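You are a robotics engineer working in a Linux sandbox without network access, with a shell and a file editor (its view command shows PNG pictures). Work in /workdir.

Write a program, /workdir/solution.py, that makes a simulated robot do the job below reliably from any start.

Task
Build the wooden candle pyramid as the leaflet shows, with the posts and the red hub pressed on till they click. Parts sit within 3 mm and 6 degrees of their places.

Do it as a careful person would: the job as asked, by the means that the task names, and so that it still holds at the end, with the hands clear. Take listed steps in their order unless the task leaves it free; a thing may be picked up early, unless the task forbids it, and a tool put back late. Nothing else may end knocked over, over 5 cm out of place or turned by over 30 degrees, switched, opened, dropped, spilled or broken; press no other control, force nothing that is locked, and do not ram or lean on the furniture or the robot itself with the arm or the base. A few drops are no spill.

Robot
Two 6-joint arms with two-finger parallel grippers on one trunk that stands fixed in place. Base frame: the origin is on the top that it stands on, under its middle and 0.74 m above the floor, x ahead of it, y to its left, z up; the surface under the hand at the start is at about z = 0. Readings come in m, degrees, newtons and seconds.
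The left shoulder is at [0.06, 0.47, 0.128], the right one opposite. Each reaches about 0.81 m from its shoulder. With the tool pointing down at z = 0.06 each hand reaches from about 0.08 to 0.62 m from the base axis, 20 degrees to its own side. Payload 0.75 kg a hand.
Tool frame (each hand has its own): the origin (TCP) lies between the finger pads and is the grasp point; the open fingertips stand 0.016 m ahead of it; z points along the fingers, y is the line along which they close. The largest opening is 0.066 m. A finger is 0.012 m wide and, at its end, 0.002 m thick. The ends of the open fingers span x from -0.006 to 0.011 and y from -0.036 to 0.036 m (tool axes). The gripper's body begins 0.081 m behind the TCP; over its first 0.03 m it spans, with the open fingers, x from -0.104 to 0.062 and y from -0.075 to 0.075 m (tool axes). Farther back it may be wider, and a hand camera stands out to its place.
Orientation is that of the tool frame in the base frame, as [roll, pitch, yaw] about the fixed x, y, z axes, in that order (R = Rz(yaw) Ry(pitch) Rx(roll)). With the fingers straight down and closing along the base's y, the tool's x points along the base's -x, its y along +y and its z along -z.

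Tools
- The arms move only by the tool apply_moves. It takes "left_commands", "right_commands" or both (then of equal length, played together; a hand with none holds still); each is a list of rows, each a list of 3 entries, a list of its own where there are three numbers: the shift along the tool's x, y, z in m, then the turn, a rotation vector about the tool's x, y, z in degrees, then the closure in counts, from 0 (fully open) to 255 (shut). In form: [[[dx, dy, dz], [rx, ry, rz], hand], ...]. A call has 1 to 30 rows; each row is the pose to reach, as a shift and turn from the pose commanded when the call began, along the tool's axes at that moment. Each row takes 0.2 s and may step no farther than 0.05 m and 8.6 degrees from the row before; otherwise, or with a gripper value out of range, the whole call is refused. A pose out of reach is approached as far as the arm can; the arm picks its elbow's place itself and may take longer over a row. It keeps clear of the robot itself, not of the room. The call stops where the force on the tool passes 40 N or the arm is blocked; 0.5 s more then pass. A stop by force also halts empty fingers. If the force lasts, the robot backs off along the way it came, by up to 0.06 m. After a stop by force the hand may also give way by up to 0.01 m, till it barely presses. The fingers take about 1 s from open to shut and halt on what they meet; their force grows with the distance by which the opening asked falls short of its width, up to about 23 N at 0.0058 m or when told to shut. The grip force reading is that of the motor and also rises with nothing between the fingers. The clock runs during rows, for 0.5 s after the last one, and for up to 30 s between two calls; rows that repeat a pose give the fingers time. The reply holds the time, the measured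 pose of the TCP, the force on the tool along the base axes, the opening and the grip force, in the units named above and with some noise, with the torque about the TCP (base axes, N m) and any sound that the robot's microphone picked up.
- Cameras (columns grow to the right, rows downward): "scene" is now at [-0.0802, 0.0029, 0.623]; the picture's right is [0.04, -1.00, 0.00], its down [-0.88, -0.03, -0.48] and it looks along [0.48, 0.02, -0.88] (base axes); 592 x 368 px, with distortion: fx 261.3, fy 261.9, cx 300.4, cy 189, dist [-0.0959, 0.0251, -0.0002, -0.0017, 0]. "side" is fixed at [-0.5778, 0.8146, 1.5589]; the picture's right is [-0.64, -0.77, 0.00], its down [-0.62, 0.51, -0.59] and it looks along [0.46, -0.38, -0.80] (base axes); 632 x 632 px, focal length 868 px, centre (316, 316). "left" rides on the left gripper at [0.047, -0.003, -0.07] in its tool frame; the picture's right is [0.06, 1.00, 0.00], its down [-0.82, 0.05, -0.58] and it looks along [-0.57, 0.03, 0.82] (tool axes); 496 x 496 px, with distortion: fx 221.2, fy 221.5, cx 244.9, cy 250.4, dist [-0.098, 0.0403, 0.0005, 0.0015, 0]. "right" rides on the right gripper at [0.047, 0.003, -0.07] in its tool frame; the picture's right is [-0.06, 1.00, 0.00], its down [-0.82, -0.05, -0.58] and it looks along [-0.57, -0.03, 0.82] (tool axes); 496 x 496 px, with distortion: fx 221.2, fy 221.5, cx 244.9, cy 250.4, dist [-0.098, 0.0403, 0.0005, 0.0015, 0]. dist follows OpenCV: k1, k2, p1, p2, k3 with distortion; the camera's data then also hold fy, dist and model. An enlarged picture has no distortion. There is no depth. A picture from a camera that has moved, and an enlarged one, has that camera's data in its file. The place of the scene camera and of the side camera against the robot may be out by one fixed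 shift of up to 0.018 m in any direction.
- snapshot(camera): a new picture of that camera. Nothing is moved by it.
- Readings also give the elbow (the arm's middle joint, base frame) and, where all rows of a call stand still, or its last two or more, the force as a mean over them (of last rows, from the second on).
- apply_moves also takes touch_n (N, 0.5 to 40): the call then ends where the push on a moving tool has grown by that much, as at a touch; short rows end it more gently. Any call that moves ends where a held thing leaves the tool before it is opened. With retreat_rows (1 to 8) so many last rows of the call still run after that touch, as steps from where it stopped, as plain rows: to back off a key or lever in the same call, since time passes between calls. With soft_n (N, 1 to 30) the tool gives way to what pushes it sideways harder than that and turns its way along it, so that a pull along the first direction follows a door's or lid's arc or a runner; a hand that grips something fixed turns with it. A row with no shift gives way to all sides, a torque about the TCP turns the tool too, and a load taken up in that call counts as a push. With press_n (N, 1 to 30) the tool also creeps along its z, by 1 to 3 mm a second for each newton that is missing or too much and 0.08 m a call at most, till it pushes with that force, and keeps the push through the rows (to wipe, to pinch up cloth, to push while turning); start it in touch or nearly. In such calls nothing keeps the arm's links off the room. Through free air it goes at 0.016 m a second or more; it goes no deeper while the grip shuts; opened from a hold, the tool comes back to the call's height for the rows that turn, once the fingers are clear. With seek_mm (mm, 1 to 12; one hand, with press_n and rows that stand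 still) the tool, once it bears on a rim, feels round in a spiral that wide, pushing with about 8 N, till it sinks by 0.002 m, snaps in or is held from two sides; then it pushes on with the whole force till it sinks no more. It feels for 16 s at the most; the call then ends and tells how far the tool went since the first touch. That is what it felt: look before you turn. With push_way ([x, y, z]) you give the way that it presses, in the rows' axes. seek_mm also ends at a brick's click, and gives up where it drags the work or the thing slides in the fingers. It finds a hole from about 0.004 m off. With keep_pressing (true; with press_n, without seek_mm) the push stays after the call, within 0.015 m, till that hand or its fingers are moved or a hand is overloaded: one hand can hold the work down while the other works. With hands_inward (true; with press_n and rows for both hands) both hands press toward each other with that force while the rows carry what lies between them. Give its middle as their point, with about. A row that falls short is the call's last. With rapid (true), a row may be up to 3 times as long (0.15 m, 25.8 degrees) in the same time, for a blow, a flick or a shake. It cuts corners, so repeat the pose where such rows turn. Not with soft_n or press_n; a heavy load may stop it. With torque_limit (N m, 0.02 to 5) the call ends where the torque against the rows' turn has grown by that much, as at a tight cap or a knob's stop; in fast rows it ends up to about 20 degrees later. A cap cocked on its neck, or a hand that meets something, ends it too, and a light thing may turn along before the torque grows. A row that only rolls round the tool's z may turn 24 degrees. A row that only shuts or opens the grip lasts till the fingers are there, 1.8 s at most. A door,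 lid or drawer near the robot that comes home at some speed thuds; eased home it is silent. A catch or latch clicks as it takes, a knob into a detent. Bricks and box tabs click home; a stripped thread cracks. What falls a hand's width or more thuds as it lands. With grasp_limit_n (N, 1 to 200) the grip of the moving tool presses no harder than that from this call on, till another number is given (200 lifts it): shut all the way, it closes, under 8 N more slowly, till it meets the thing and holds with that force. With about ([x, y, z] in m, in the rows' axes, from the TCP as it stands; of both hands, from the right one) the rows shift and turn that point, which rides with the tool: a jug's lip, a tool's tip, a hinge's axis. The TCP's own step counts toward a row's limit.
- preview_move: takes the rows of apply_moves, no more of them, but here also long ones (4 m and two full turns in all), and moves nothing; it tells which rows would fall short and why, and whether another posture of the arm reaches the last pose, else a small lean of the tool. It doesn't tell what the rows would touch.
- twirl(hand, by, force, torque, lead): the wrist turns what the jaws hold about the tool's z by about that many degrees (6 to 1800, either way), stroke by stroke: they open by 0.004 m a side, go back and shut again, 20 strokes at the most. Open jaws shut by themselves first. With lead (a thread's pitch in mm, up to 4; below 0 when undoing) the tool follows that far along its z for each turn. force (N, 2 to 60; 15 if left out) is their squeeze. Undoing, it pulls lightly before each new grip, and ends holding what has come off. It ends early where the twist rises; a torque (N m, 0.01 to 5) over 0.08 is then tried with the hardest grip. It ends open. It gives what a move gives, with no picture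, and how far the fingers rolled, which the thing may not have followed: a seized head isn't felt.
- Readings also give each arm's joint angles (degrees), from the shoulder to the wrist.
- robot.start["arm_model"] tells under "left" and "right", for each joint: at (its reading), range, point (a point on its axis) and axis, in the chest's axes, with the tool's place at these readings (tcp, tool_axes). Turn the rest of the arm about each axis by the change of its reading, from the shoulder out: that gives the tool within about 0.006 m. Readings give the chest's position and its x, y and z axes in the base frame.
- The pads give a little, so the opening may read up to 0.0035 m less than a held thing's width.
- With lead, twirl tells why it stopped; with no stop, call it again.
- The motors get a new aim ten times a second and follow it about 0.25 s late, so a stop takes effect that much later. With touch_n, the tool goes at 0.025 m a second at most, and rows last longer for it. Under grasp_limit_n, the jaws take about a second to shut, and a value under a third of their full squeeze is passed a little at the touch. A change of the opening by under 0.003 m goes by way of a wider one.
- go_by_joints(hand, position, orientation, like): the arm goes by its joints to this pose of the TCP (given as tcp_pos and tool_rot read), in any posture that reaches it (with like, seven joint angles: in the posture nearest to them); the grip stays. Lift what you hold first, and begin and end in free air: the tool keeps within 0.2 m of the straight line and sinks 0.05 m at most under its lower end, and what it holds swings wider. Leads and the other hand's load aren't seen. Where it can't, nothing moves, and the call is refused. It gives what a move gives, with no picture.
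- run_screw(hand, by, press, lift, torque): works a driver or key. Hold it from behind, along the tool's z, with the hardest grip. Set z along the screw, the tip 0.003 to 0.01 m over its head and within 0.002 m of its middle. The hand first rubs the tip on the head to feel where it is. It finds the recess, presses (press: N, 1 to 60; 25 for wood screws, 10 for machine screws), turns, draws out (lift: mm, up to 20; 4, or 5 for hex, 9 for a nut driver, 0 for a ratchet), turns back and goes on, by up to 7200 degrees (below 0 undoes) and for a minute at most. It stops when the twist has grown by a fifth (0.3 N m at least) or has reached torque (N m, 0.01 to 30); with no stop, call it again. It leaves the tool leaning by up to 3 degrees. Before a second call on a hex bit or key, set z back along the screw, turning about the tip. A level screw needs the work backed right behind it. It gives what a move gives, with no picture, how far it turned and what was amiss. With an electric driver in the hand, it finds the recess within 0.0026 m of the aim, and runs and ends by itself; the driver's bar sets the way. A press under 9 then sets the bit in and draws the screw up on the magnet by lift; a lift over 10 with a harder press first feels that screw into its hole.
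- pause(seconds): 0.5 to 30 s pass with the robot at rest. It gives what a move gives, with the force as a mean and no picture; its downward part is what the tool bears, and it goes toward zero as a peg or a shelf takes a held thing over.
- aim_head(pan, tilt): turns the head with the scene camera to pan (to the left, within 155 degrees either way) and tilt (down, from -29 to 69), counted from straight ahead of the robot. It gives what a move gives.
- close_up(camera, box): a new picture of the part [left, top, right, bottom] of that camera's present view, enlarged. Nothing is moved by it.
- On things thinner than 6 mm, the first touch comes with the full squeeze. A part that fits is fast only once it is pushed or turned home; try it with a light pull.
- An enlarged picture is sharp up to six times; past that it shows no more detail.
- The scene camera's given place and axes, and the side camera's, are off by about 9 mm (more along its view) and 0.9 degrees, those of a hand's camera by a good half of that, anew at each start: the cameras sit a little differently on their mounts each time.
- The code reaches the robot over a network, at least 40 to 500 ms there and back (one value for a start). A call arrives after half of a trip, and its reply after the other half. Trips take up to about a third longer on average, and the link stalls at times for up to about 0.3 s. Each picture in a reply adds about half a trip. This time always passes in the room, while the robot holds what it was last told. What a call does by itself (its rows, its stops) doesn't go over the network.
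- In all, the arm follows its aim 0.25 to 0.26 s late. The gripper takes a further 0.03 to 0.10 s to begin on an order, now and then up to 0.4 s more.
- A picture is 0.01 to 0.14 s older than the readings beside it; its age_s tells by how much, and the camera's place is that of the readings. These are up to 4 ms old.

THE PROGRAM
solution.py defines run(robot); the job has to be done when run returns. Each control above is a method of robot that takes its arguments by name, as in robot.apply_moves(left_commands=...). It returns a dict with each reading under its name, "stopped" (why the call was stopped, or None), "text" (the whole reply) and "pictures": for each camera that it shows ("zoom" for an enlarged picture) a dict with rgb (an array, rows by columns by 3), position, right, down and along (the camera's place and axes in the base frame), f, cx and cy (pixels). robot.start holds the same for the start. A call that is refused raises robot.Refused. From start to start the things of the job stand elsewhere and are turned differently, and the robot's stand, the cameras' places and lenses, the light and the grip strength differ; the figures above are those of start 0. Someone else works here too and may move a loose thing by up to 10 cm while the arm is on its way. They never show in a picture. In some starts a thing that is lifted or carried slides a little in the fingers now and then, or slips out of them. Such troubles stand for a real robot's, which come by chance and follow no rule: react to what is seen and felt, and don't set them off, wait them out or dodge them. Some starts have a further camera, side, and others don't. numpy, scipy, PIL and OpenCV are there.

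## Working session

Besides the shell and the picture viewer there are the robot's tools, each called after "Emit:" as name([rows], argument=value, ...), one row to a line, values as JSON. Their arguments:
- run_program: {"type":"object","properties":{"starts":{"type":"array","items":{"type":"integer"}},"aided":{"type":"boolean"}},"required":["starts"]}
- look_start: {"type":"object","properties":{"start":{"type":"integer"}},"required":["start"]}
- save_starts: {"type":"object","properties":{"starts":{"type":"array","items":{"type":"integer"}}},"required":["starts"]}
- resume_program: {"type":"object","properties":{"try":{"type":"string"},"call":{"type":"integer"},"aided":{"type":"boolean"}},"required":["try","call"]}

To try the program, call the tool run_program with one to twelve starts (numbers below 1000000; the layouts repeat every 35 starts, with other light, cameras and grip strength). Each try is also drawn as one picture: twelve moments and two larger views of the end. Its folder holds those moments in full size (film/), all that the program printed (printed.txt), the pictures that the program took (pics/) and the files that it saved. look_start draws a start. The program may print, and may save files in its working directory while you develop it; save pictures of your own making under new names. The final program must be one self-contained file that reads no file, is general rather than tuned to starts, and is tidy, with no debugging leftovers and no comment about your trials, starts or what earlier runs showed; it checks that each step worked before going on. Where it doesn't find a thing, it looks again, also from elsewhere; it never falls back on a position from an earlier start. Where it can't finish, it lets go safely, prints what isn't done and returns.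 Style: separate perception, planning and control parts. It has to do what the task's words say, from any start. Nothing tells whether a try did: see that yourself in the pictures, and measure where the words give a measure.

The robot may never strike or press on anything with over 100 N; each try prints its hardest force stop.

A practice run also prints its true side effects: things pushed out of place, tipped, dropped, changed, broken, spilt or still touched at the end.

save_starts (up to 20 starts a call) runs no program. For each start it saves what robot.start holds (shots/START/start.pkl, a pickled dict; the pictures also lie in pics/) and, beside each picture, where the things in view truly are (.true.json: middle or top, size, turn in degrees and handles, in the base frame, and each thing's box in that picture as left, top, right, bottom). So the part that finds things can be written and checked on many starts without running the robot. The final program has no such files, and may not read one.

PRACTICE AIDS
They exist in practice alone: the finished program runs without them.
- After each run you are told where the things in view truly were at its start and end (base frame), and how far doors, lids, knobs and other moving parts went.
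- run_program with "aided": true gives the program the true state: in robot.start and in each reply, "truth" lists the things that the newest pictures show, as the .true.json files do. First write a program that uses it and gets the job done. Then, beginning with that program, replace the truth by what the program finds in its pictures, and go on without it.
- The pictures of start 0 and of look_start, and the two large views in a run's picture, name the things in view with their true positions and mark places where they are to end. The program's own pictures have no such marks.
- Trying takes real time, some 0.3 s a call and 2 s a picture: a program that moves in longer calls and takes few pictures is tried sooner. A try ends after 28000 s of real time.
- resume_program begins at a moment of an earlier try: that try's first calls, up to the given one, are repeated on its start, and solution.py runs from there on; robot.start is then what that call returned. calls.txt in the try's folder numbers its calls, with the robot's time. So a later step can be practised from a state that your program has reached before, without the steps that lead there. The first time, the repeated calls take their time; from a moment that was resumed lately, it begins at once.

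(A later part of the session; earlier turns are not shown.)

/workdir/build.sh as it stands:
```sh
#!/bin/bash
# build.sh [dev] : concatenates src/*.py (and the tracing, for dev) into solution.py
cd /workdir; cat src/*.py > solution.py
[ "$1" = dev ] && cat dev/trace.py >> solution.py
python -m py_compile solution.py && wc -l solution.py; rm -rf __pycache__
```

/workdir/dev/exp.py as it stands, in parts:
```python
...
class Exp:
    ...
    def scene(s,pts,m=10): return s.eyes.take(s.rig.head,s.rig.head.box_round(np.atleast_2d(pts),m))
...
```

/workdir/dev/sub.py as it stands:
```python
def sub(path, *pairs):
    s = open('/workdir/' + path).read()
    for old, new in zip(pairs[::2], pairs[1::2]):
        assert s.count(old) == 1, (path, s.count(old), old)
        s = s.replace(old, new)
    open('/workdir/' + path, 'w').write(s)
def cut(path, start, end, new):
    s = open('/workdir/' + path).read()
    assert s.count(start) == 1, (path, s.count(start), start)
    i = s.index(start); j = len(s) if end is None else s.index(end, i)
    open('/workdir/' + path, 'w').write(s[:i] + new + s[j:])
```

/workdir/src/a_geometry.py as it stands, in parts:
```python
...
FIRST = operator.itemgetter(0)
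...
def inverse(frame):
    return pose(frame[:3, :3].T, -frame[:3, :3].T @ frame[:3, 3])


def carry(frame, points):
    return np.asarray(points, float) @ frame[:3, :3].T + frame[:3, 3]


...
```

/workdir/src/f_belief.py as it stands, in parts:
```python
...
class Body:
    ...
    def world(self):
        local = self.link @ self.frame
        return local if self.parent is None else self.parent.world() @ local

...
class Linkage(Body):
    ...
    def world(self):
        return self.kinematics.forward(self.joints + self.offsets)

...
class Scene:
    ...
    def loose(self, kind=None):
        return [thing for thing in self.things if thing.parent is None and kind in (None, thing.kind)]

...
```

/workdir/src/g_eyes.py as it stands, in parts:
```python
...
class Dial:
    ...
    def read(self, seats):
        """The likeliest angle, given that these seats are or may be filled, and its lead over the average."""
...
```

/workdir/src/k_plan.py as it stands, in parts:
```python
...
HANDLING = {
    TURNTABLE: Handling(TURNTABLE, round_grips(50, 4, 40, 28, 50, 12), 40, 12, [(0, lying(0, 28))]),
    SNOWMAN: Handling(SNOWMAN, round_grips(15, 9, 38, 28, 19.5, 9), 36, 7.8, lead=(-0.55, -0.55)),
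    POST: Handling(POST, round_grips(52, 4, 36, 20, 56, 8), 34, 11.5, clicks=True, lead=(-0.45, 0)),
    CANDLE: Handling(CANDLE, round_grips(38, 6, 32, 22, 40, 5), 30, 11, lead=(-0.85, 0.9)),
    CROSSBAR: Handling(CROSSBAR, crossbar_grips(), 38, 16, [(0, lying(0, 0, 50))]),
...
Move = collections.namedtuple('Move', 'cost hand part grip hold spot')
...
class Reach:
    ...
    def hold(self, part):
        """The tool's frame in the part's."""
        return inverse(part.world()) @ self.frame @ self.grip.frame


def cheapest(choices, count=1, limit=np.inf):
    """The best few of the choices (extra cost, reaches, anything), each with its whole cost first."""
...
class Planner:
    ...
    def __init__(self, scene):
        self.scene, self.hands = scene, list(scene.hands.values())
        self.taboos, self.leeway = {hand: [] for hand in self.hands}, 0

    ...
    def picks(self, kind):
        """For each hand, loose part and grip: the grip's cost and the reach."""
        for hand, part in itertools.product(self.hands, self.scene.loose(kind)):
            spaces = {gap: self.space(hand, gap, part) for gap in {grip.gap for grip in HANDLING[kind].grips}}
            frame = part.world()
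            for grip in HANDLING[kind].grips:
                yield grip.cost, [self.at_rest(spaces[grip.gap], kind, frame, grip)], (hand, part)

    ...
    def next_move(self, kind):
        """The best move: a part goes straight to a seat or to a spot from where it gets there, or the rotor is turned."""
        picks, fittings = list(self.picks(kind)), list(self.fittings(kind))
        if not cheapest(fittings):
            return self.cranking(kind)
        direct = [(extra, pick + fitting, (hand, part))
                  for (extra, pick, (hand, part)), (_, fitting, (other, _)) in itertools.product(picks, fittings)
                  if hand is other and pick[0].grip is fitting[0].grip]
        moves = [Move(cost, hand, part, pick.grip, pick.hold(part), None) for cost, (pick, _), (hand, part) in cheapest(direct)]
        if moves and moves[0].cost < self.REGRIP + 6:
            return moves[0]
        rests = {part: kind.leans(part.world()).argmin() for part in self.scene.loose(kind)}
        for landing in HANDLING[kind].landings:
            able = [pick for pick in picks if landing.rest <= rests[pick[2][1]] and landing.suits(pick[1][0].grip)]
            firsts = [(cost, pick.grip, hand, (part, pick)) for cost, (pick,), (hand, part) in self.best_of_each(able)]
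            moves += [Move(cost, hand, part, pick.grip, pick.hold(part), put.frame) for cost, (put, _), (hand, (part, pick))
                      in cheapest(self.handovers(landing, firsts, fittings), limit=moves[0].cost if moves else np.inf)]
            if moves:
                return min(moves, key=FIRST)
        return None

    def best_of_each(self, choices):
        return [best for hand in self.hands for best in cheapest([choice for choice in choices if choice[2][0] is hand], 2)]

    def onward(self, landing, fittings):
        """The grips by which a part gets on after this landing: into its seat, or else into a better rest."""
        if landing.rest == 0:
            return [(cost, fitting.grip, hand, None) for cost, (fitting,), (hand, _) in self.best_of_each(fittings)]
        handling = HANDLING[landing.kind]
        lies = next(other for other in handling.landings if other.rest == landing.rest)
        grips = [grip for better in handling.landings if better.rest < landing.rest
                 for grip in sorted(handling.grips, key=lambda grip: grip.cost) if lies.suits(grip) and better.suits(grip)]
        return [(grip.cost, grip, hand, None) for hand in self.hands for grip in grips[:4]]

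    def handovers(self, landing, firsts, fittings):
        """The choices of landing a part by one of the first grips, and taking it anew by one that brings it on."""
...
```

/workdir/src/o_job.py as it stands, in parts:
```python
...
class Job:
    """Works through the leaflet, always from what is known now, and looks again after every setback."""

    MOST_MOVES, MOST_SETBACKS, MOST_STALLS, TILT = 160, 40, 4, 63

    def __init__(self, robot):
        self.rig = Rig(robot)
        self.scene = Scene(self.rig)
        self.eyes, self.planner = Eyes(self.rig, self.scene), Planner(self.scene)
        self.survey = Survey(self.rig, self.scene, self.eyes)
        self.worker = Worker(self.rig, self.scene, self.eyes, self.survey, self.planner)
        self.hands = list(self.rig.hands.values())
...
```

```bash
cd /workdir && export OMP_NUM_THREADS=1 && python - <<'EOF'
exec(open('/workdir/dev/sub.py').read())
sub('src/k_plan.py', '''            if moves:
                return min(moves, key=FIRST)
        return None
''', '''            if moves:
                return min(moves, key=FIRST)
        return self.clearing(kind)

    def clearing(self, kind):
        """A move that takes the nearest other part out of the way of those of this kind; each is moved only once."""
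        def distance(other):
            points = carry(other.world(), other.kind.cloud)
            return min((kind.solid.distance(carry(inverse(part.world()), points)).min() for part in self.scene.loose(kind)),
                       default=np.inf)

        for other in sorted(set(self.scene.loose()) - set(self.scene.loose(kind)) - self.cleared, key=distance):
            if other.kind in HANDLING and distance(other) < 50:
                for cost, (pick,), (hand, _) in cheapest([pick for pick in self.picks(other.kind) if pick[2][1] is other]):
                    self.cleared.add(other)
                    return Move(cost, hand, other, pick.grip, pick.hold(other), None)
        return None
''', "self.taboos, self.leeway = {hand: [] for hand in self.hands}, 0", "self.taboos, self.leeway, self.cleared = {hand: [] for hand in self.hands}, 0, set()")
sub('src/o_job.py', "160, 40, 4, 63", "160, 40, 5, 63")
EOF
./build.sh dev; python dev/names.py | grep -v "unused local"; awk 'length>130' src/*.py
```

```text
2744 solution.py
unused globals ['CUP_FLOOR', 'SLOT_RING', 'VANE_SEAT', '_', 'pickle', 'run']
attrs unknown ['Counter', 'Refused', 'as_euler', 'as_matrix', 'as_rotvec', 'at', 'defaultdict', 'equations', 'format_exc', 'from_euler', 'from_matrix', 'hand', 'itemgetter', 'makedirs', 'neighbors', 'process_time', 'simplices', 'spot', 'start', 'suppress', 'time']
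never read ['_']
long lines [2636, 2642, 2647, 2657, 2667, 2671, 2684, 2687, 2694, 2698, 2702, 2706, 2709, 2733, 2736, 2744]
```

Emit:
run_program(starts=[90,100,91,114,180,113,98,181,96,92,97,185])

```text
start 90: the program ran to its end; ended at 1022 s after 615 calls; force stops 0; side effects: none; picture: runs/041_start90/film.png
truly, at the start (base frame, m): pyramid base middle [0.218, -0.091, 0.016], turned -6.0 degrees; turntable middle [0.388, -0.58, 0.076], turned 161.0 degrees; wooden snowman middle [0.429, -0.297, 0.025], turned 5.0 degrees; wooden snowman middle [0.521, -0.36, 0.025], turned 45.0 degrees; wooden snowman middle [0.206, -0.459, 0.01], turned 72.0 degrees; small red candle middle [0.334, -0.475, 0.028], turned 30.0 degrees; small red candle middle [0.213, -0.477, 0.028], turned -23.0 degrees; red crossbar middle [0.072, 0.215, 0.006], turned 148.0 degrees; wooden vane middle [0.214, 0.319, 0.006], turned -81.0 degrees; wooden vane middle [0.466, 0.203, 0.006], turned -108.0 degrees; wooden vane middle [0.241, 0.117, 0.006], turned 90.0 degrees; wooden vane middle [0.299, 0.283, 0.006], turned -84.0 degrees; wooden vane middle [0.451, 0.05, 0.006], turned 78.0 degrees; wooden vane middle [0.393, -0.08, 0.006], turned 42.0 degrees; turned post middle [0.243, -0.292, 0.061], turned -74.0 degrees; turned post middle [0.33, -0.386, 0.061], turned -64.0 degrees
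truly, at the end (base frame, m): pyramid base middle [0.219, -0.091, 0.016], turned -6.0 degrees; turntable middle [0.218, -0.091, 0.095], turned 110.0 degrees; wooden snowman middle [0.25, -0.079, 0.052], turned 158.0 degrees; wooden snowman middle [0.192, -0.07, 0.052], turned 52.0 degrees; wooden snowman middle [0.213, -0.125, 0.052], turned -109.0 degrees; small red candle middle [0.21, -0.172, 0.046], turned 93.0 degrees; small red candle middle [0.227, -0.009, 0.046], turned -40.0 degrees; red crossbar middle [0.219, -0.091, 0.127], turned -6.0 degrees; wooden vane middle [0.257, -0.145, 0.174], turned -54.0 degrees; wooden vane middle [0.18, -0.037, 0.174], turned 126.0 degrees; wooden vane middle [0.246, -0.031, 0.175], turned 66.0 degrees; wooden vane middle [0.191, -0.151, 0.175], turned -114.0 degrees; wooden vane middle [0.152, -0.097, 0.175], turned -175.0 degrees; wooden vane middle [0.284, -0.085, 0.174], turned 5.0 degrees; turned post middle [0.292, -0.099, 0.077], turned -93.0 degrees; turned post middle [0.145, -0.083, 0.077], turned -25.0 degrees
The pyramid is built.

start 100: the program ran to its end; ended at 1054 s after 719 calls; force stops 0; side effects: none; picture: runs/041_start100/film.png
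truly, at the start (base frame, m): pyramid base middle [0.328, 0.007, 0.016], turned -96.0 degrees; turntable middle [0.439, -0.256, 0.076], turned -82.0 degrees; wooden snowman middle [0.527, -0.272, 0.025], turned -154.0 degrees; wooden snowman middle [0.225, -0.152, 0.025], turned -12.0 degrees; wooden snowman middle [0.293, -0.311, 0.025], turned 116.0 degrees; small red candle middle [0.439, -0.456, 0.028], turned 104.0 degrees; small red candle middle [0.183, 0.051, 0.028], turned -10.0 degrees; red crossbar middle [0.142, 0.215, 0.006], turned 0.0 degrees; wooden vane middle [0.401, 0.546, 0.006], turned 21.0 degrees; wooden vane middle [0.37, 0.393, 0.02], turned 180.0 degrees; wooden vane middle [0.252, 0.398, 0.006], turned -59.0 degrees; wooden vane middle [0.316, 0.275, 0.006], turned 151.0 degrees; wooden vane middle [0.492, 0.322, 0.006], turned 132.0 degrees; wooden vane middle [0.19, 0.273, 0.006], turned 140.0 degrees; turned post middle [0.438, -0.164, 0.061], turned -62.0 degrees; turned post middle [0.387, -0.373, 0.061], turned -57.0 degrees
truly, at the end (base frame, m): pyramid base middle [0.328, 0.009, 0.016], turned -96.0 degrees; turntable middle [0.328, 0.009, 0.095], turned -133.0 degrees; wooden snowman middle [0.303, 0.032, 0.052], turned -153.0 degrees; wooden snowman middle [0.361, 0.018, 0.052], turned -69.0 degrees; wooden snowman middle [0.319, -0.024, 0.052], turned -174.0 degrees; small red candle middle [0.246, 0.016, 0.046], turned 122.0 degrees; small red candle middle [0.41, 0.001, 0.046], turned 3.0 degrees; red crossbar middle [0.328, 0.008, 0.127], turned -96.0 degrees; wooden vane middle [0.325, 0.075, 0.174], turned 92.0 degrees; wooden vane middle [0.272, -0.027, 0.175], turned -148.0 degrees; wooden vane middle [0.384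, 0.044, 0.174], turned 32.0 degrees; wooden vane middle [0.387, -0.022, 0.175], turned -28.0 degrees; wooden vane middle [0.269, 0.039, 0.175], turned 152.0 degrees; wooden vane middle [0.331, -0.057, 0.175], turned -88.0 degrees; turned post middle [0.321, -0.065, 0.077], turned -53.0 degrees; turned post middle [0.335, 0.082, 0.077], turned 26.0 degrees
Setback: the snowman does not come in line
Setback: the candle has turned in the fingers
The pyramid is built.

start 91: the program ran to its end; ended at 810 s after 552 calls; force stops 0; side effects: none; picture: runs/041_start91/film.png
truly, at the start (base frame, m): pyramid base middle [0.34, -0.077, 0.016], turned -90.0 degrees; turntable middle [0.408, -0.267, 0.076], turned -72.0 degrees; wooden snowman middle [0.537, -0.243, 0.025], turned -34.0 degrees; wooden snowman middle [0.228, -0.333, 0.025], turned 45.0 degrees; wooden snowman middle [0.085, -0.287, 0.025], turned 157.0 degrees; small red candle middle [0.407, -0.534, 0.028], turned 145.0 degrees; small red candle middle [0.237, -0.509, 0.028], turned -95.0 degrees; red crossbar middle [0.185, -0.115, 0.006], turned 102.0 degrees; wooden vane middle [0.161, 0.262, 0.006], turned -111.0 degrees; wooden vane middle [0.39, 0.294, 0.02], turned -180.0 degrees; wooden vane middle [0.301, 0.337, 0.006], turned -102.0 degrees; wooden vane middle [0.491, 0.065, 0.006], turned 65.0 degrees; wooden vane middle [0.123, 0.101, 0.006], turned -102.0 degrees; wooden vane middle [0.194, 0.121, 0.006], turned 62.0 degrees; turned post middle [0.297, -0.343, 0.061], turned -67.0 degrees; turned post middle [0.276, -0.445, 0.061], turned -115.0 degrees
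truly, at the end (base frame, m): pyramid base middle [0.34, -0.077, 0.016], turned -90.0 degrees; turntable middle [0.34, -0.077, 0.095], turned -106.0 degrees; wooden snowman middle [0.307, -0.068, 0.052], turned -142.0 degrees; wooden snowman middle [0.365, -0.053, 0.052], turned -30.0 degrees; wooden snowman middle [0.349, -0.11, 0.052], turned 155.0 degrees; small red candle middle [0.423, -0.077, 0.046], turned -161.0 degrees; small red candle middle [0.258, -0.077, 0.046], turned -25.0 degrees; red crossbar middle [0.34, -0.076, 0.127], turned 90.0 degrees; wooden vane middle [0.385, -0.126, 0.174], turned -47.0 degrees; wooden vane middle [0.405, -0.063, 0.174], turned 13.0 degrees; wooden vane middle [0.36, -0.014, 0.175], turned 73.0 degrees; wooden vane middle [0.295, -0.028, 0.174], turned 133.0 degrees; wooden vane middle [0.275, -0.092, 0.175], turned -167.0 degrees; wooden vane middle [0.32, -0.14, 0.175], turned -107.0 degrees; turned post middle [0.34, -0.003, 0.077], turned -39.0 degrees; turned post middle [0.34, -0.151, 0.077], turned -71.0 degrees
The pyramid is built.

start 114: the program ran to its end; ended at 1082 s after 587 calls; force stops 0; side effects: none; picture: runs/041_start114/film.png
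truly, at the start (base frame, m): pyramid base middle [0.34, 0.023, 0.016], turned -90.0 degrees; turntable middle [0.527, -0.154, 0.076], turned 71.0 degrees; wooden snowman middle [0.236, -0.26, 0.025], turned -178.0 degrees; wooden snowman middle [0.181, 0.111, 0.025], turned 80.0 degrees; wooden snowman middle [0.522, -0.356, 0.025], turned 89.0 degrees; small red candle middle [0.351, -0.116, 0.028], turned 4.0 degrees; small red candle middle [0.398, -0.31, 0.028], turned 157.0 degrees; red crossbar middle [0.149, 0.209, 0.006], turned 25.0 degrees; wooden vane middle [0.512, 0.08, 0.006], turned -80.0 degrees; wooden vane middle [0.495, 0.313, 0.006], turned 173.0 degrees; wooden vane middle [0.498, 0.492, 0.006], turned 26.0 degrees; wooden vane middle [0.351, 0.29, 0.02], turned -178.0 degrees; wooden vane middle [0.141, 0.336, 0.006], turned 44.0 degrees; wooden vane middle [0.47, 0.231, 0.006], turned 47.0 degrees; turned post middle [0.351, -0.256, 0.061], turned -127.0 degrees; turned post middle [0.523, -0.317, 0.061], turned -91.0 degrees
truly, at the end (base frame, m): pyramid base middle [0.34, 0.023, 0.016], turned -90.0 degrees; turntable middle [0.34, 0.023, 0.095], turned 140.0 degrees; wooden snowman middle [0.306, 0.03, 0.052], turned -88.0 degrees; wooden snowman middle [0.351, -0.009, 0.052], turned 145.0 degrees; wooden snowman middle [0.362, 0.049, 0.052], turned -149.0 degrees; small red candle middle [0.258, 0.023, 0.046], turned 30.0 degrees; small red candle middle [0.422, 0.023, 0.046], turned -89.0 degrees; red crossbar middle [0.34, 0.023, 0.127], turned 90.0 degrees; wooden vane middle [0.333, 0.089, 0.174], turned 96.0 degrees; wooden vane middle [0.279, 0.05, 0.175], turned 156.0 degrees; wooden vane middle [0.401, -0.003, 0.174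], turned -24.0 degrees; wooden vane middle [0.286, -0.016, 0.174], turned -144.0 degrees; wooden vane middle [0.347, -0.043, 0.174], turned -84.0 degrees; wooden vane middle [0.394, 0.062, 0.175], turned 36.0 degrees; turned post middle [0.34, 0.097, 0.077], turned -98.0 degrees; turned post middle [0.34, -0.051, 0.077], turned -47.0 degrees
Setback: the right arm has no free way
The pyramid is built.

start 180: the program ran to its end; ended at 1010 s after 574 calls; force stops 0; side effects: none; picture: runs/041_start180/film.png
truly, at the start (base frame, m): pyramid base middle [0.34, 0.023, 0.016], turned -90.0 degrees; turntable middle [0.392, -0.172, 0.076], turned 84.0 degrees; wooden snowman middle [0.172, -0.112, 0.025], turned 2.0 degrees; wooden snowman middle [0.253, -0.277, 0.025], turned 160.0 degrees; wooden snowman middle [0.211, -0.425, 0.025], turned -96.0 degrees; small red candle middle [0.183, -0.042, 0.028], turned -98.0 degrees; small red candle middle [0.225, -0.143, 0.028], turned -108.0 degrees; red crossbar middle [0.276, 0.27, 0.006], turned -94.0 degrees; wooden vane middle [0.205, 0.455, 0.006], turned -142.0 degrees; wooden vane middle [0.148, 0.305, 0.006], turned -159.0 degrees; wooden vane middle [0.503, 0.492, 0.006], turned 71.0 degrees; wooden vane middle [0.11, 0.117, 0.006], turned 159.0 degrees; wooden vane middle [0.483, 0.283, 0.006], turned 47.0 degrees; wooden vane middle [0.364, 0.215, 0.02], turned -174.0 degrees; turned post middle [0.315, -0.257, 0.061], turned -66.0 degrees; turned post middle [0.415, -0.409, 0.061], turned -64.0 degrees
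truly, at the end (base frame, m): pyramid base middle [0.34, 0.023, 0.016], turned -90.0 degrees; turntable middle [0.34, 0.023, 0.095], turned -22.0 degrees; wooden snowman middle [0.374, 0.027, 0.052], turned -141.0 degrees; wooden snowman middle [0.32, 0.05, 0.052], turned 151.0 degrees; wooden snowman middle [0.327, -0.009, 0.052], turned 170.0 degrees; small red candle middle [0.423, 0.022, 0.046], turned -128.0 degrees; small red candle middle [0.258, 0.022, 0.046], turned -108.0 degrees; red crossbar middle [0.34, 0.022, 0.127], turned -90.0 degrees; wooden vane middle [0.402, -0.002, 0.175], turned -22.0 degrees; wooden vane middle [0.392, 0.063, 0.174], turned 38.0 degrees; wooden vane middle [0.288, -0.018, 0.175], turned -142.0 degrees; wooden vane middle [0.332, 0.089, 0.174], turned 98.0 degrees; wooden vane middle [0.279, 0.048, 0.175], turned 158.0 degrees; wooden vane middle [0.349, -0.043, 0.175], turned -82.0 degrees; turned post middle [0.34, 0.097, 0.077], turned 174.0 degrees; turned post middle [0.34, -0.051, 0.077], turned -20.0 degrees
Setback: the fingers did not get round the vane
The pyramid is built.

start 113: the program ran to its end; ended at 940 s after 565 calls; force stops 0; side effects: none; picture: runs/041_start113/film.png
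truly, at the start (base frame, m): pyramid base middle [0.34, 0.023, 0.016], turned -90.0 degrees; turntable middle [0.288, -0.478, 0.076], turned 134.0 degrees; wooden snowman middle [0.513, 0.108, 0.025], turned 139.0 degrees; wooden snowman middle [0.232, -0.275, 0.025], turned 164.0 degrees; wooden snowman middle [0.265, -0.149, 0.025], turned -12.0 degrees; small red candle middle [0.414, -0.176, 0.028], turned 99.0 degrees; small red candle middle [0.484, 0.019, 0.028], turned 2.0 degrees; red crossbar middle [0.07, 0.129, 0.006], turned 87.0 degrees; wooden vane middle [0.37, 0.443, 0.02], turned 180.0 degrees; wooden vane middle [0.37, 0.393, 0.02], turned -180.0 degrees; wooden vane middle [0.208, 0.535, 0.006], turned 98.0 degrees; wooden vane middle [0.474, 0.324, 0.006], turned 49.0 degrees; wooden vane middle [0.486, 0.198, 0.006], turned -88.0 degrees; wooden vane middle [0.258, 0.234, 0.006], turned -72.0 degrees; turned post middle [0.367, -0.195, 0.061], turned -116.0 degrees; turned post middle [0.478, -0.356, 0.061], turned -89.0 degrees
truly, at the end (base frame, m): pyramid base middle [0.34, 0.023, 0.016], turned -90.0 degrees; turntable middle [0.34, 0.023, 0.095], turned 135.0 degrees; wooden snowman middle [0.364, 0.047, 0.052], turned 10.0 degrees; wooden snowman middle [0.307, 0.031, 0.052], turned -20.0 degrees; wooden snowman middle [0.35, -0.01, 0.052], turned -177.0 degrees; small red candle middle [0.422, 0.024, 0.046], turned 152.0 degrees; small red candle middle [0.258, 0.023, 0.046], turned -14.0 degrees; red crossbar middle [0.34, 0.023, 0.127], turned 90.0 degrees; wooden vane middle [0.386, -0.025, 0.174], turned -46.0 degrees; wooden vane middle [0.359, 0.087, 0.175], turned 74.0 degrees; wooden vane middle [0.321, -0.041, 0.175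], turned -106.0 degrees; wooden vane middle [0.295, 0.071, 0.174], turned 134.0 degrees; wooden vane middle [0.276, 0.007, 0.174], turned -166.0 degrees; wooden vane middle [0.405, 0.038, 0.175], turned 14.0 degrees; turned post middle [0.34, 0.097, 0.077], turned -42.0 degrees; turned post middle [0.34, -0.051, 0.077], turned -45.0 degrees
The pyramid is built.

start 98: the program ran to its end; ended at 1224 s after 710 calls; force stops 0; side effects: none; picture: runs/041_start98/film.png
truly, at the start (base frame, m): pyramid base middle [0.216, 0.035, 0.016], turned -86.0 degrees; turntable middle [0.413, -0.134, 0.076], turned -159.0 degrees; wooden snowman middle [0.049, -0.083, 0.025], turned 33.0 degrees; wooden snowman middle [0.097, -0.261, 0.025], turned 19.0 degrees; wooden snowman middle [0.153, -0.286, 0.025], turned 29.0 degrees; small red candle middle [-0.039, -0.294, 0.028], turned 162.0 degrees; small red candle middle [0.148, -0.124, 0.028], turned 149.0 degrees; red crossbar middle [0.053, 0.16, 0.006], turned -85.0 degrees; wooden vane middle [0.135, 0.328, 0.006], turned -163.0 degrees; wooden vane middle [0.27, 0.393, 0.02], turned -180.0 degrees; wooden vane middle [0.391, 0.461, 0.006], turned 99.0 degrees; wooden vane middle [0.27, 0.293, 0.02], turned -180.0 degrees; wooden vane middle [0.407, 0.312, 0.006], turned 69.0 degrees; wooden vane middle [0.396, 0.092, 0.006], turned 104.0 degrees; turned post middle [0.202, -0.156, 0.061], turned -99.0 degrees; turned post middle [0.388, -0.275, 0.061], turned -76.0 degrees
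truly, at the end (base frame, m): pyramid base middle [0.216, 0.035, 0.016], turned -86.0 degrees; turntable middle [0.216, 0.035, 0.095], turned 168.0 degrees; wooden snowman middle [0.183, 0.025, 0.052], turned -54.0 degrees; wooden snowman middle [0.223, 0.068, 0.052], turned -42.0 degrees; wooden snowman middle [0.241, 0.012, 0.052], turned 169.0 degrees; small red candle middle [0.297, 0.04, 0.046], turned -125.0 degrees; small red candle middle [0.134, 0.03, 0.046], turned 170.0 degrees; red crossbar middle [0.215, 0.035, 0.127], turned -86.0 degrees; wooden vane middle [0.271, 0.071, 0.174], turned 33.0 degrees; wooden vane middle [0.219, -0.031, 0.174], turned -87.0 degrees; wooden vane middle [0.156, 0.065, 0.175], turned 153.0 degrees; wooden vane middle [0.275, 0.005, 0.174], turned -27.0 degrees; wooden vane middle [0.212, 0.101, 0.174], turned 93.0 degrees; wooden vane middle [0.16, -0.001, 0.174], turned -147.0 degrees; turned post middle [0.211, 0.109, 0.077], turned -95.0 degrees; turned post middle [0.22, -0.039, 0.077], turned -45.0 degrees
Setback: the turntable has turned in the fingers
Setback: the snowman would not go in
The pyramid is built.

start 181: the program ran to its end; ended at 829 s after 553 calls; force stops 1, the hardest at 44 N; side effects: none; picture: runs/041_start181/film.png
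truly, at the start (base frame, m): pyramid base middle [0.398, 0.03, 0.016], turned -91.0 degrees; turntable middle [0.426, -0.262, 0.076], turned 168.0 degrees; wooden snowman middle [0.552, -0.146, 0.025], turned -19.0 degrees; wooden snowman middle [0.116, -0.282, 0.025], turned 104.0 degrees; wooden snowman middle [0.557, -0.192, 0.025], turned -78.0 degrees; small red candle middle [0.566, -0.334, 0.028], turned 27.0 degrees; small red candle middle [0.201, -0.169, 0.028], turned -165.0 degrees; red crossbar middle [0.258, 0.281, 0.006], turned -89.0 degrees; wooden vane middle [0.275, 0.524, 0.006], turned 14.0 degrees; wooden vane middle [0.37, 0.393, 0.02], turned -180.0 degrees; wooden vane middle [0.37, 0.343, 0.02], turned -180.0 degrees; wooden vane middle [0.139, 0.196, 0.006], turned 84.0 degrees; wooden vane middle [0.494, 0.312, 0.006], turned -116.0 degrees; wooden vane middle [0.326, 0.261, 0.006], turned 36.0 degrees; turned post middle [0.24, -0.127, 0.061], turned -115.0 degrees; turned post middle [0.406, -0.38, 0.061], turned -92.0 degrees
truly, at the end (base frame, m): pyramid base middle [0.399, 0.03, 0.016], turned -91.0 degrees; turntable middle [0.398, 0.03, 0.095], turned 42.0 degrees; wooden snowman middle [0.422, 0.005, 0.052], turned 115.0 degrees; wooden snowman middle [0.365, 0.023, 0.052], turned -77.0 degrees; wooden snowman middle [0.409, 0.063, 0.052], turned 116.0 degrees; small red candle middle [0.317, 0.032, 0.046], turned 86.0 degrees; small red candle middle [0.481, 0.029, 0.046], turned 164.0 degrees; red crossbar middle [0.399, 0.031, 0.127], turned -91.0 degrees; wooden vane middle [0.448, 0.075, 0.175], turned 42.0 degrees; wooden vane middle [0.412, -0.035, 0.175], turned -78.0 degrees; wooden vane middle [0.461, 0.01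, 0.175], turned -18.0 degrees; wooden vane middle [0.385, 0.095, 0.175], turned 102.0 degrees; wooden vane middle [0.335, 0.051, 0.174], turned 162.0 degrees; wooden vane middle [0.349, -0.014, 0.174], turned -138.0 degrees; turned post middle [0.4, 0.104, 0.077], turned -90.0 degrees; turned post middle [0.397, -0.044, 0.077], turned -43.0 degrees
Setback: stopped in row 7 (right hand): the force on the tool passed its limit at 44 N (the readings are from after the stop); the commanded pose is now the measured one
The pyramid is built.

start 96: the program ran to its end; ended at 945 s after 624 calls; force stops 0; side effects: none; picture: runs/041_start96/film.png
truly, at the start (base frame, m): pyramid base middle [0.256, -0.097, 0.016], turned -82.0 degrees; turntable middle [0.499, -0.201, 0.076], turned -94.0 degrees; wooden snowman middle [0.196, -0.377, 0.025], turned -41.0 degrees; wooden snowman middle [0.367, -0.353, 0.025], turned -72.0 degrees; wooden snowman middle [0.187, -0.266, 0.025], turned 91.0 degrees; small red candle middle [0.079, -0.231, 0.028], turned -23.0 degrees; small red candle middle [0.558, -0.443, 0.028], turned -156.0 degrees; red crossbar middle [0.088, 0.128, 0.006], turned -175.0 degrees; wooden vane middle [0.457, 0.406, 0.006], turned -115.0 degrees; wooden vane middle [0.32, 0.293, 0.02], turned -180.0 degrees; wooden vane middle [0.32, 0.243, 0.02], turned -180.0 degrees; wooden vane middle [0.427, 0.259, 0.006], turned -101.0 degrees; wooden vane middle [0.291, 0.125, 0.006], turned 68.0 degrees; wooden vane middle [0.041, 0.248, 0.006], turned 169.0 degrees; turned post middle [0.233, -0.294, 0.061], turned -86.0 degrees; turned post middle [0.377, -0.429, 0.061], turned -50.0 degrees
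truly, at the end (base frame, m): pyramid base middle [0.256, -0.097, 0.016], turned -82.0 degrees; turntable middle [0.256, -0.097, 0.095], turned 163.0 degrees; wooden snowman middle [0.222, -0.104, 0.052], turned 151.0 degrees; wooden snowman middle [0.265, -0.064, 0.052], turned -137.0 degrees; wooden snowman middle [0.279, -0.122, 0.052], turned -78.0 degrees; small red candle middle [0.337, -0.086, 0.046], turned -68.0 degrees; small red candle middle [0.175, -0.108, 0.046], turned -93.0 degrees; red crossbar middle [0.255, -0.097, 0.127], turned 98.0 degrees; wooden vane middle [0.32, -0.081, 0.175], turned 13.0 degrees; wooden vane middle [0.21, -0.049, 0.175], turned 133.0 degrees; wooden vane middle [0.191, -0.112, 0.175], turned -167.0 degrees; wooden vane middle [0.274, -0.033, 0.174], turned 74.0 degrees; wooden vane middle [0.302, -0.145, 0.175], turned -47.0 degrees; wooden vane middle [0.237, -0.16, 0.174], turned -107.0 degrees; turned post middle [0.266, -0.171, 0.077], turned -78.0 degrees; turned post middle [0.246, -0.024, 0.077], turned 17.0 degrees
Setback: the vane or its seat has shifted
The pyramid is built.

start 92: the program ran to its end; ended at 1361 s after 687 calls; force stops 0; side effects: none; picture: runs/041_start92/film.png
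truly, at the start (base frame, m): pyramid base middle [0.198, -0.007, 0.016], turned 176.0 degrees; turntable middle [0.425, -0.279, 0.076], turned -92.0 degrees; wooden snowman middle [0.346, 0.029, 0.025], turned -156.0 degrees; wooden snowman middle [0.313, -0.153, 0.025], turned -58.0 degrees; wooden snowman middle [0.465, -0.549, 0.025], turned 58.0 degrees; small red candle middle [0.059, -0.146, 0.028], turned 104.0 degrees; small red candle middle [0.239, -0.289, 0.028], turned -21.0 degrees; red crossbar middle [0.413, 0.469, 0.006], turned 2.0 degrees; wooden vane middle [0.21, 0.171, 0.006], turned 149.0 degrees; wooden vane middle [0.228, 0.381, 0.006], turned -70.0 degrees; wooden vane middle [0.339, 0.243, 0.006], turned 85.0 degrees; wooden vane middle [0.479, 0.026, 0.006], turned -15.0 degrees; wooden vane middle [0.439, -0.114, 0.006], turned -154.0 degrees; wooden vane middle [0.501, 0.125, 0.006], turned -156.0 degrees; turned post middle [0.235, -0.206, 0.061], turned -58.0 degrees; turned post middle [0.513, -0.468, 0.061], turned -65.0 degrees
truly, at the end (base frame, m): pyramid base middle [0.198, -0.007, 0.016], turned 176.0 degrees; turntable middle [0.198, -0.007, 0.095], turned 138.0 degrees; wooden snowman middle [0.164, 0.0, 0.052], turned 123.0 degrees; wooden snowman middle [0.221, 0.018, 0.052], turned -149.0 degrees; wooden snowman middle [0.208, -0.04, 0.052], turned 92.0 degrees; small red candle middle [0.203, 0.074, 0.046], turned 125.0 degrees; small red candle middle [0.193, -0.089, 0.046], turned -5.0 degrees; red crossbar middle [0.198, -0.007, 0.127], turned -4.0 degrees; wooden vane middle [0.235, -0.062, 0.174], turned -56.0 degrees; wooden vane middle [0.264, -0.002, 0.174], turned 4.0 degrees; wooden vane middle [0.169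, -0.067, 0.174], turned -116.0 degrees; wooden vane middle [0.132, -0.012, 0.174], turned -176.0 degrees; wooden vane middle [0.161, 0.048, 0.174], turned 124.0 degrees; wooden vane middle [0.227, 0.052, 0.174], turned 64.0 degrees; turned post middle [0.272, -0.012, 0.077], turned -94.0 degrees; turned post middle [0.124, -0.003, 0.077], turned 4.0 degrees
Setback: the snowman would not go in
The pyramid is built.

start 97: the program ran to its end; ended at 1134 s after 625 calls; force stops 0; side effects: none; picture: runs/041_start97/film.png
truly, at the start (base frame, m): pyramid base middle [0.219, -0.121, 0.016], turned -98.0 degrees; turntable middle [0.469, -0.293, 0.076], turned -58.0 degrees; wooden snowman middle [0.24, -0.288, 0.025], turned 107.0 degrees; wooden snowman middle [0.316, -0.332, 0.025], turned 30.0 degrees; wooden snowman middle [0.379, -0.099, 0.025], turned -35.0 degrees; small red candle middle [0.19, -0.622, 0.028], turned -160.0 degrees; small red candle middle [0.175, -0.328, 0.028], turned 142.0 degrees; red crossbar middle [0.025, 0.305, 0.006], turned -103.0 degrees; wooden vane middle [0.339, 0.445, 0.006], turned -6.0 degrees; wooden vane middle [0.216, 0.275, 0.02], turned -178.0 degrees; wooden vane middle [0.37, 0.314, 0.006], turned -98.0 degrees; wooden vane middle [0.215, 0.185, 0.006], turned 86.0 degrees; wooden vane middle [0.129, 0.119, 0.006], turned -93.0 degrees; wooden vane middle [0.34, 0.105, 0.006], turned 82.0 degrees; turned post middle [0.102, -0.306, 0.061], turned -88.0 degrees; turned post middle [0.307, -0.438, 0.061], turned -127.0 degrees
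truly, at the end (base frame, m): pyramid base middle [0.219, -0.121, 0.016], turned -98.0 degrees; turntable middle [0.219, -0.121, 0.095], turned -18.0 degrees; wooden snowman middle [0.253, -0.115, 0.052], turned -15.0 degrees; wooden snowman middle [0.209, -0.154, 0.052], turned -169.0 degrees; wooden snowman middle [0.197, -0.096, 0.052], turned 24.0 degrees; small red candle middle [0.3, -0.133, 0.046], turned 28.0 degrees; small red candle middle [0.137, -0.11, 0.046], turned -113.0 degrees; red crossbar middle [0.22, -0.122, 0.127], turned -98.0 degrees; wooden vane middle [0.279, -0.092, 0.174], turned 26.0 degrees; wooden vane middle [0.159, -0.151, 0.174], turned -154.0 degrees; wooden vane middle [0.223, -0.055, 0.174], turned 86.0 degrees; wooden vane middle [0.164, -0.085, 0.174], turned 146.0 degrees; wooden vane middle [0.274, -0.158, 0.174], turned -34.0 degrees; wooden vane middle [0.215, -0.188, 0.175], turned -94.0 degrees; turned post middle [0.229, -0.048, 0.077], turned 10.0 degrees; turned post middle [0.209, -0.194, 0.077], turned -78.0 degrees
Setback: the hub is not where it was
Setback: the hub is not where it was
The pyramid is built.

start 185: the program ran to its end; ended at 967 s after 612 calls; force stops 0; side effects: none; picture: runs/041_start185/film.png
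truly, at the start (base frame, m): pyramid base middle [0.257, 0.032, 0.016], turned -6.0 degrees; turntable middle [0.316, -0.195, 0.076], turned -171.0 degrees; wooden snowman middle [0.446, -0.064, 0.025], turned -127.0 degrees; wooden snowman middle [0.091, -0.318, 0.025], turned -128.0 degrees; wooden snowman middle [0.193, -0.265, 0.025], turned -20.0 degrees; small red candle middle [0.277, -0.406, 0.028], turned 123.0 degrees; small red candle middle [0.389, -0.3, 0.028], turned 161.0 degrees; red crossbar middle [-0.024, 0.148, 0.006], turned -125.0 degrees; wooden vane middle [0.211, 0.492, 0.006], turned -144.0 degrees; wooden vane middle [0.385, 0.291, 0.006], turned 129.0 degrees; wooden vane middle [0.173, 0.348, 0.006], turned -78.0 degrees; wooden vane middle [0.071, 0.221, 0.006], turned 79.0 degrees; wooden vane middle [0.269, 0.243, 0.02], turned -180.0 degrees; wooden vane middle [0.27, 0.193, 0.02], turned -180.0 degrees; turned post middle [0.16, -0.2, 0.061], turned -84.0 degrees; turned post middle [0.197, -0.36, 0.061], turned -124.0 degrees
truly, at the end (base frame, m): pyramid base middle [0.257, 0.032, 0.016], turned -6.0 degrees; turntable middle [0.256, 0.032, 0.095], turned 99.0 degrees; wooden snowman middle [0.235, 0.059, 0.052], turned -152.0 degrees; wooden snowman middle [0.29, 0.038, 0.052], turned 53.0 degrees; wooden snowman middle [0.244, 0.0, 0.052], turned -163.0 degrees; small red candle middle [0.265, 0.114, 0.046], turned -180.0 degrees; small red candle middle [0.249, -0.049, 0.046], turned -170.0 degrees; red crossbar middle [0.256, 0.032, 0.127], turned -6.0 degrees; wooden vane middle [0.196, 0.006, 0.175], turned -157.0 degrees; wooden vane middle [0.248, -0.033, 0.174], turned -97.0 degrees; wooden vane middle [0.317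, 0.059, 0.175], turned 23.0 degrees; wooden vane middle [0.31, -0.007, 0.174], turned -37.0 degrees; wooden vane middle [0.203, 0.072, 0.175], turned 143.0 degrees; wooden vane middle [0.265, 0.098, 0.174], turned 83.0 degrees; turned post middle [0.183, 0.04, 0.077], turned -165.0 degrees; turned post middle [0.33, 0.025, 0.077], turned -161.0 degrees
Setback: the candle did not go home
The pyramid is built.
```

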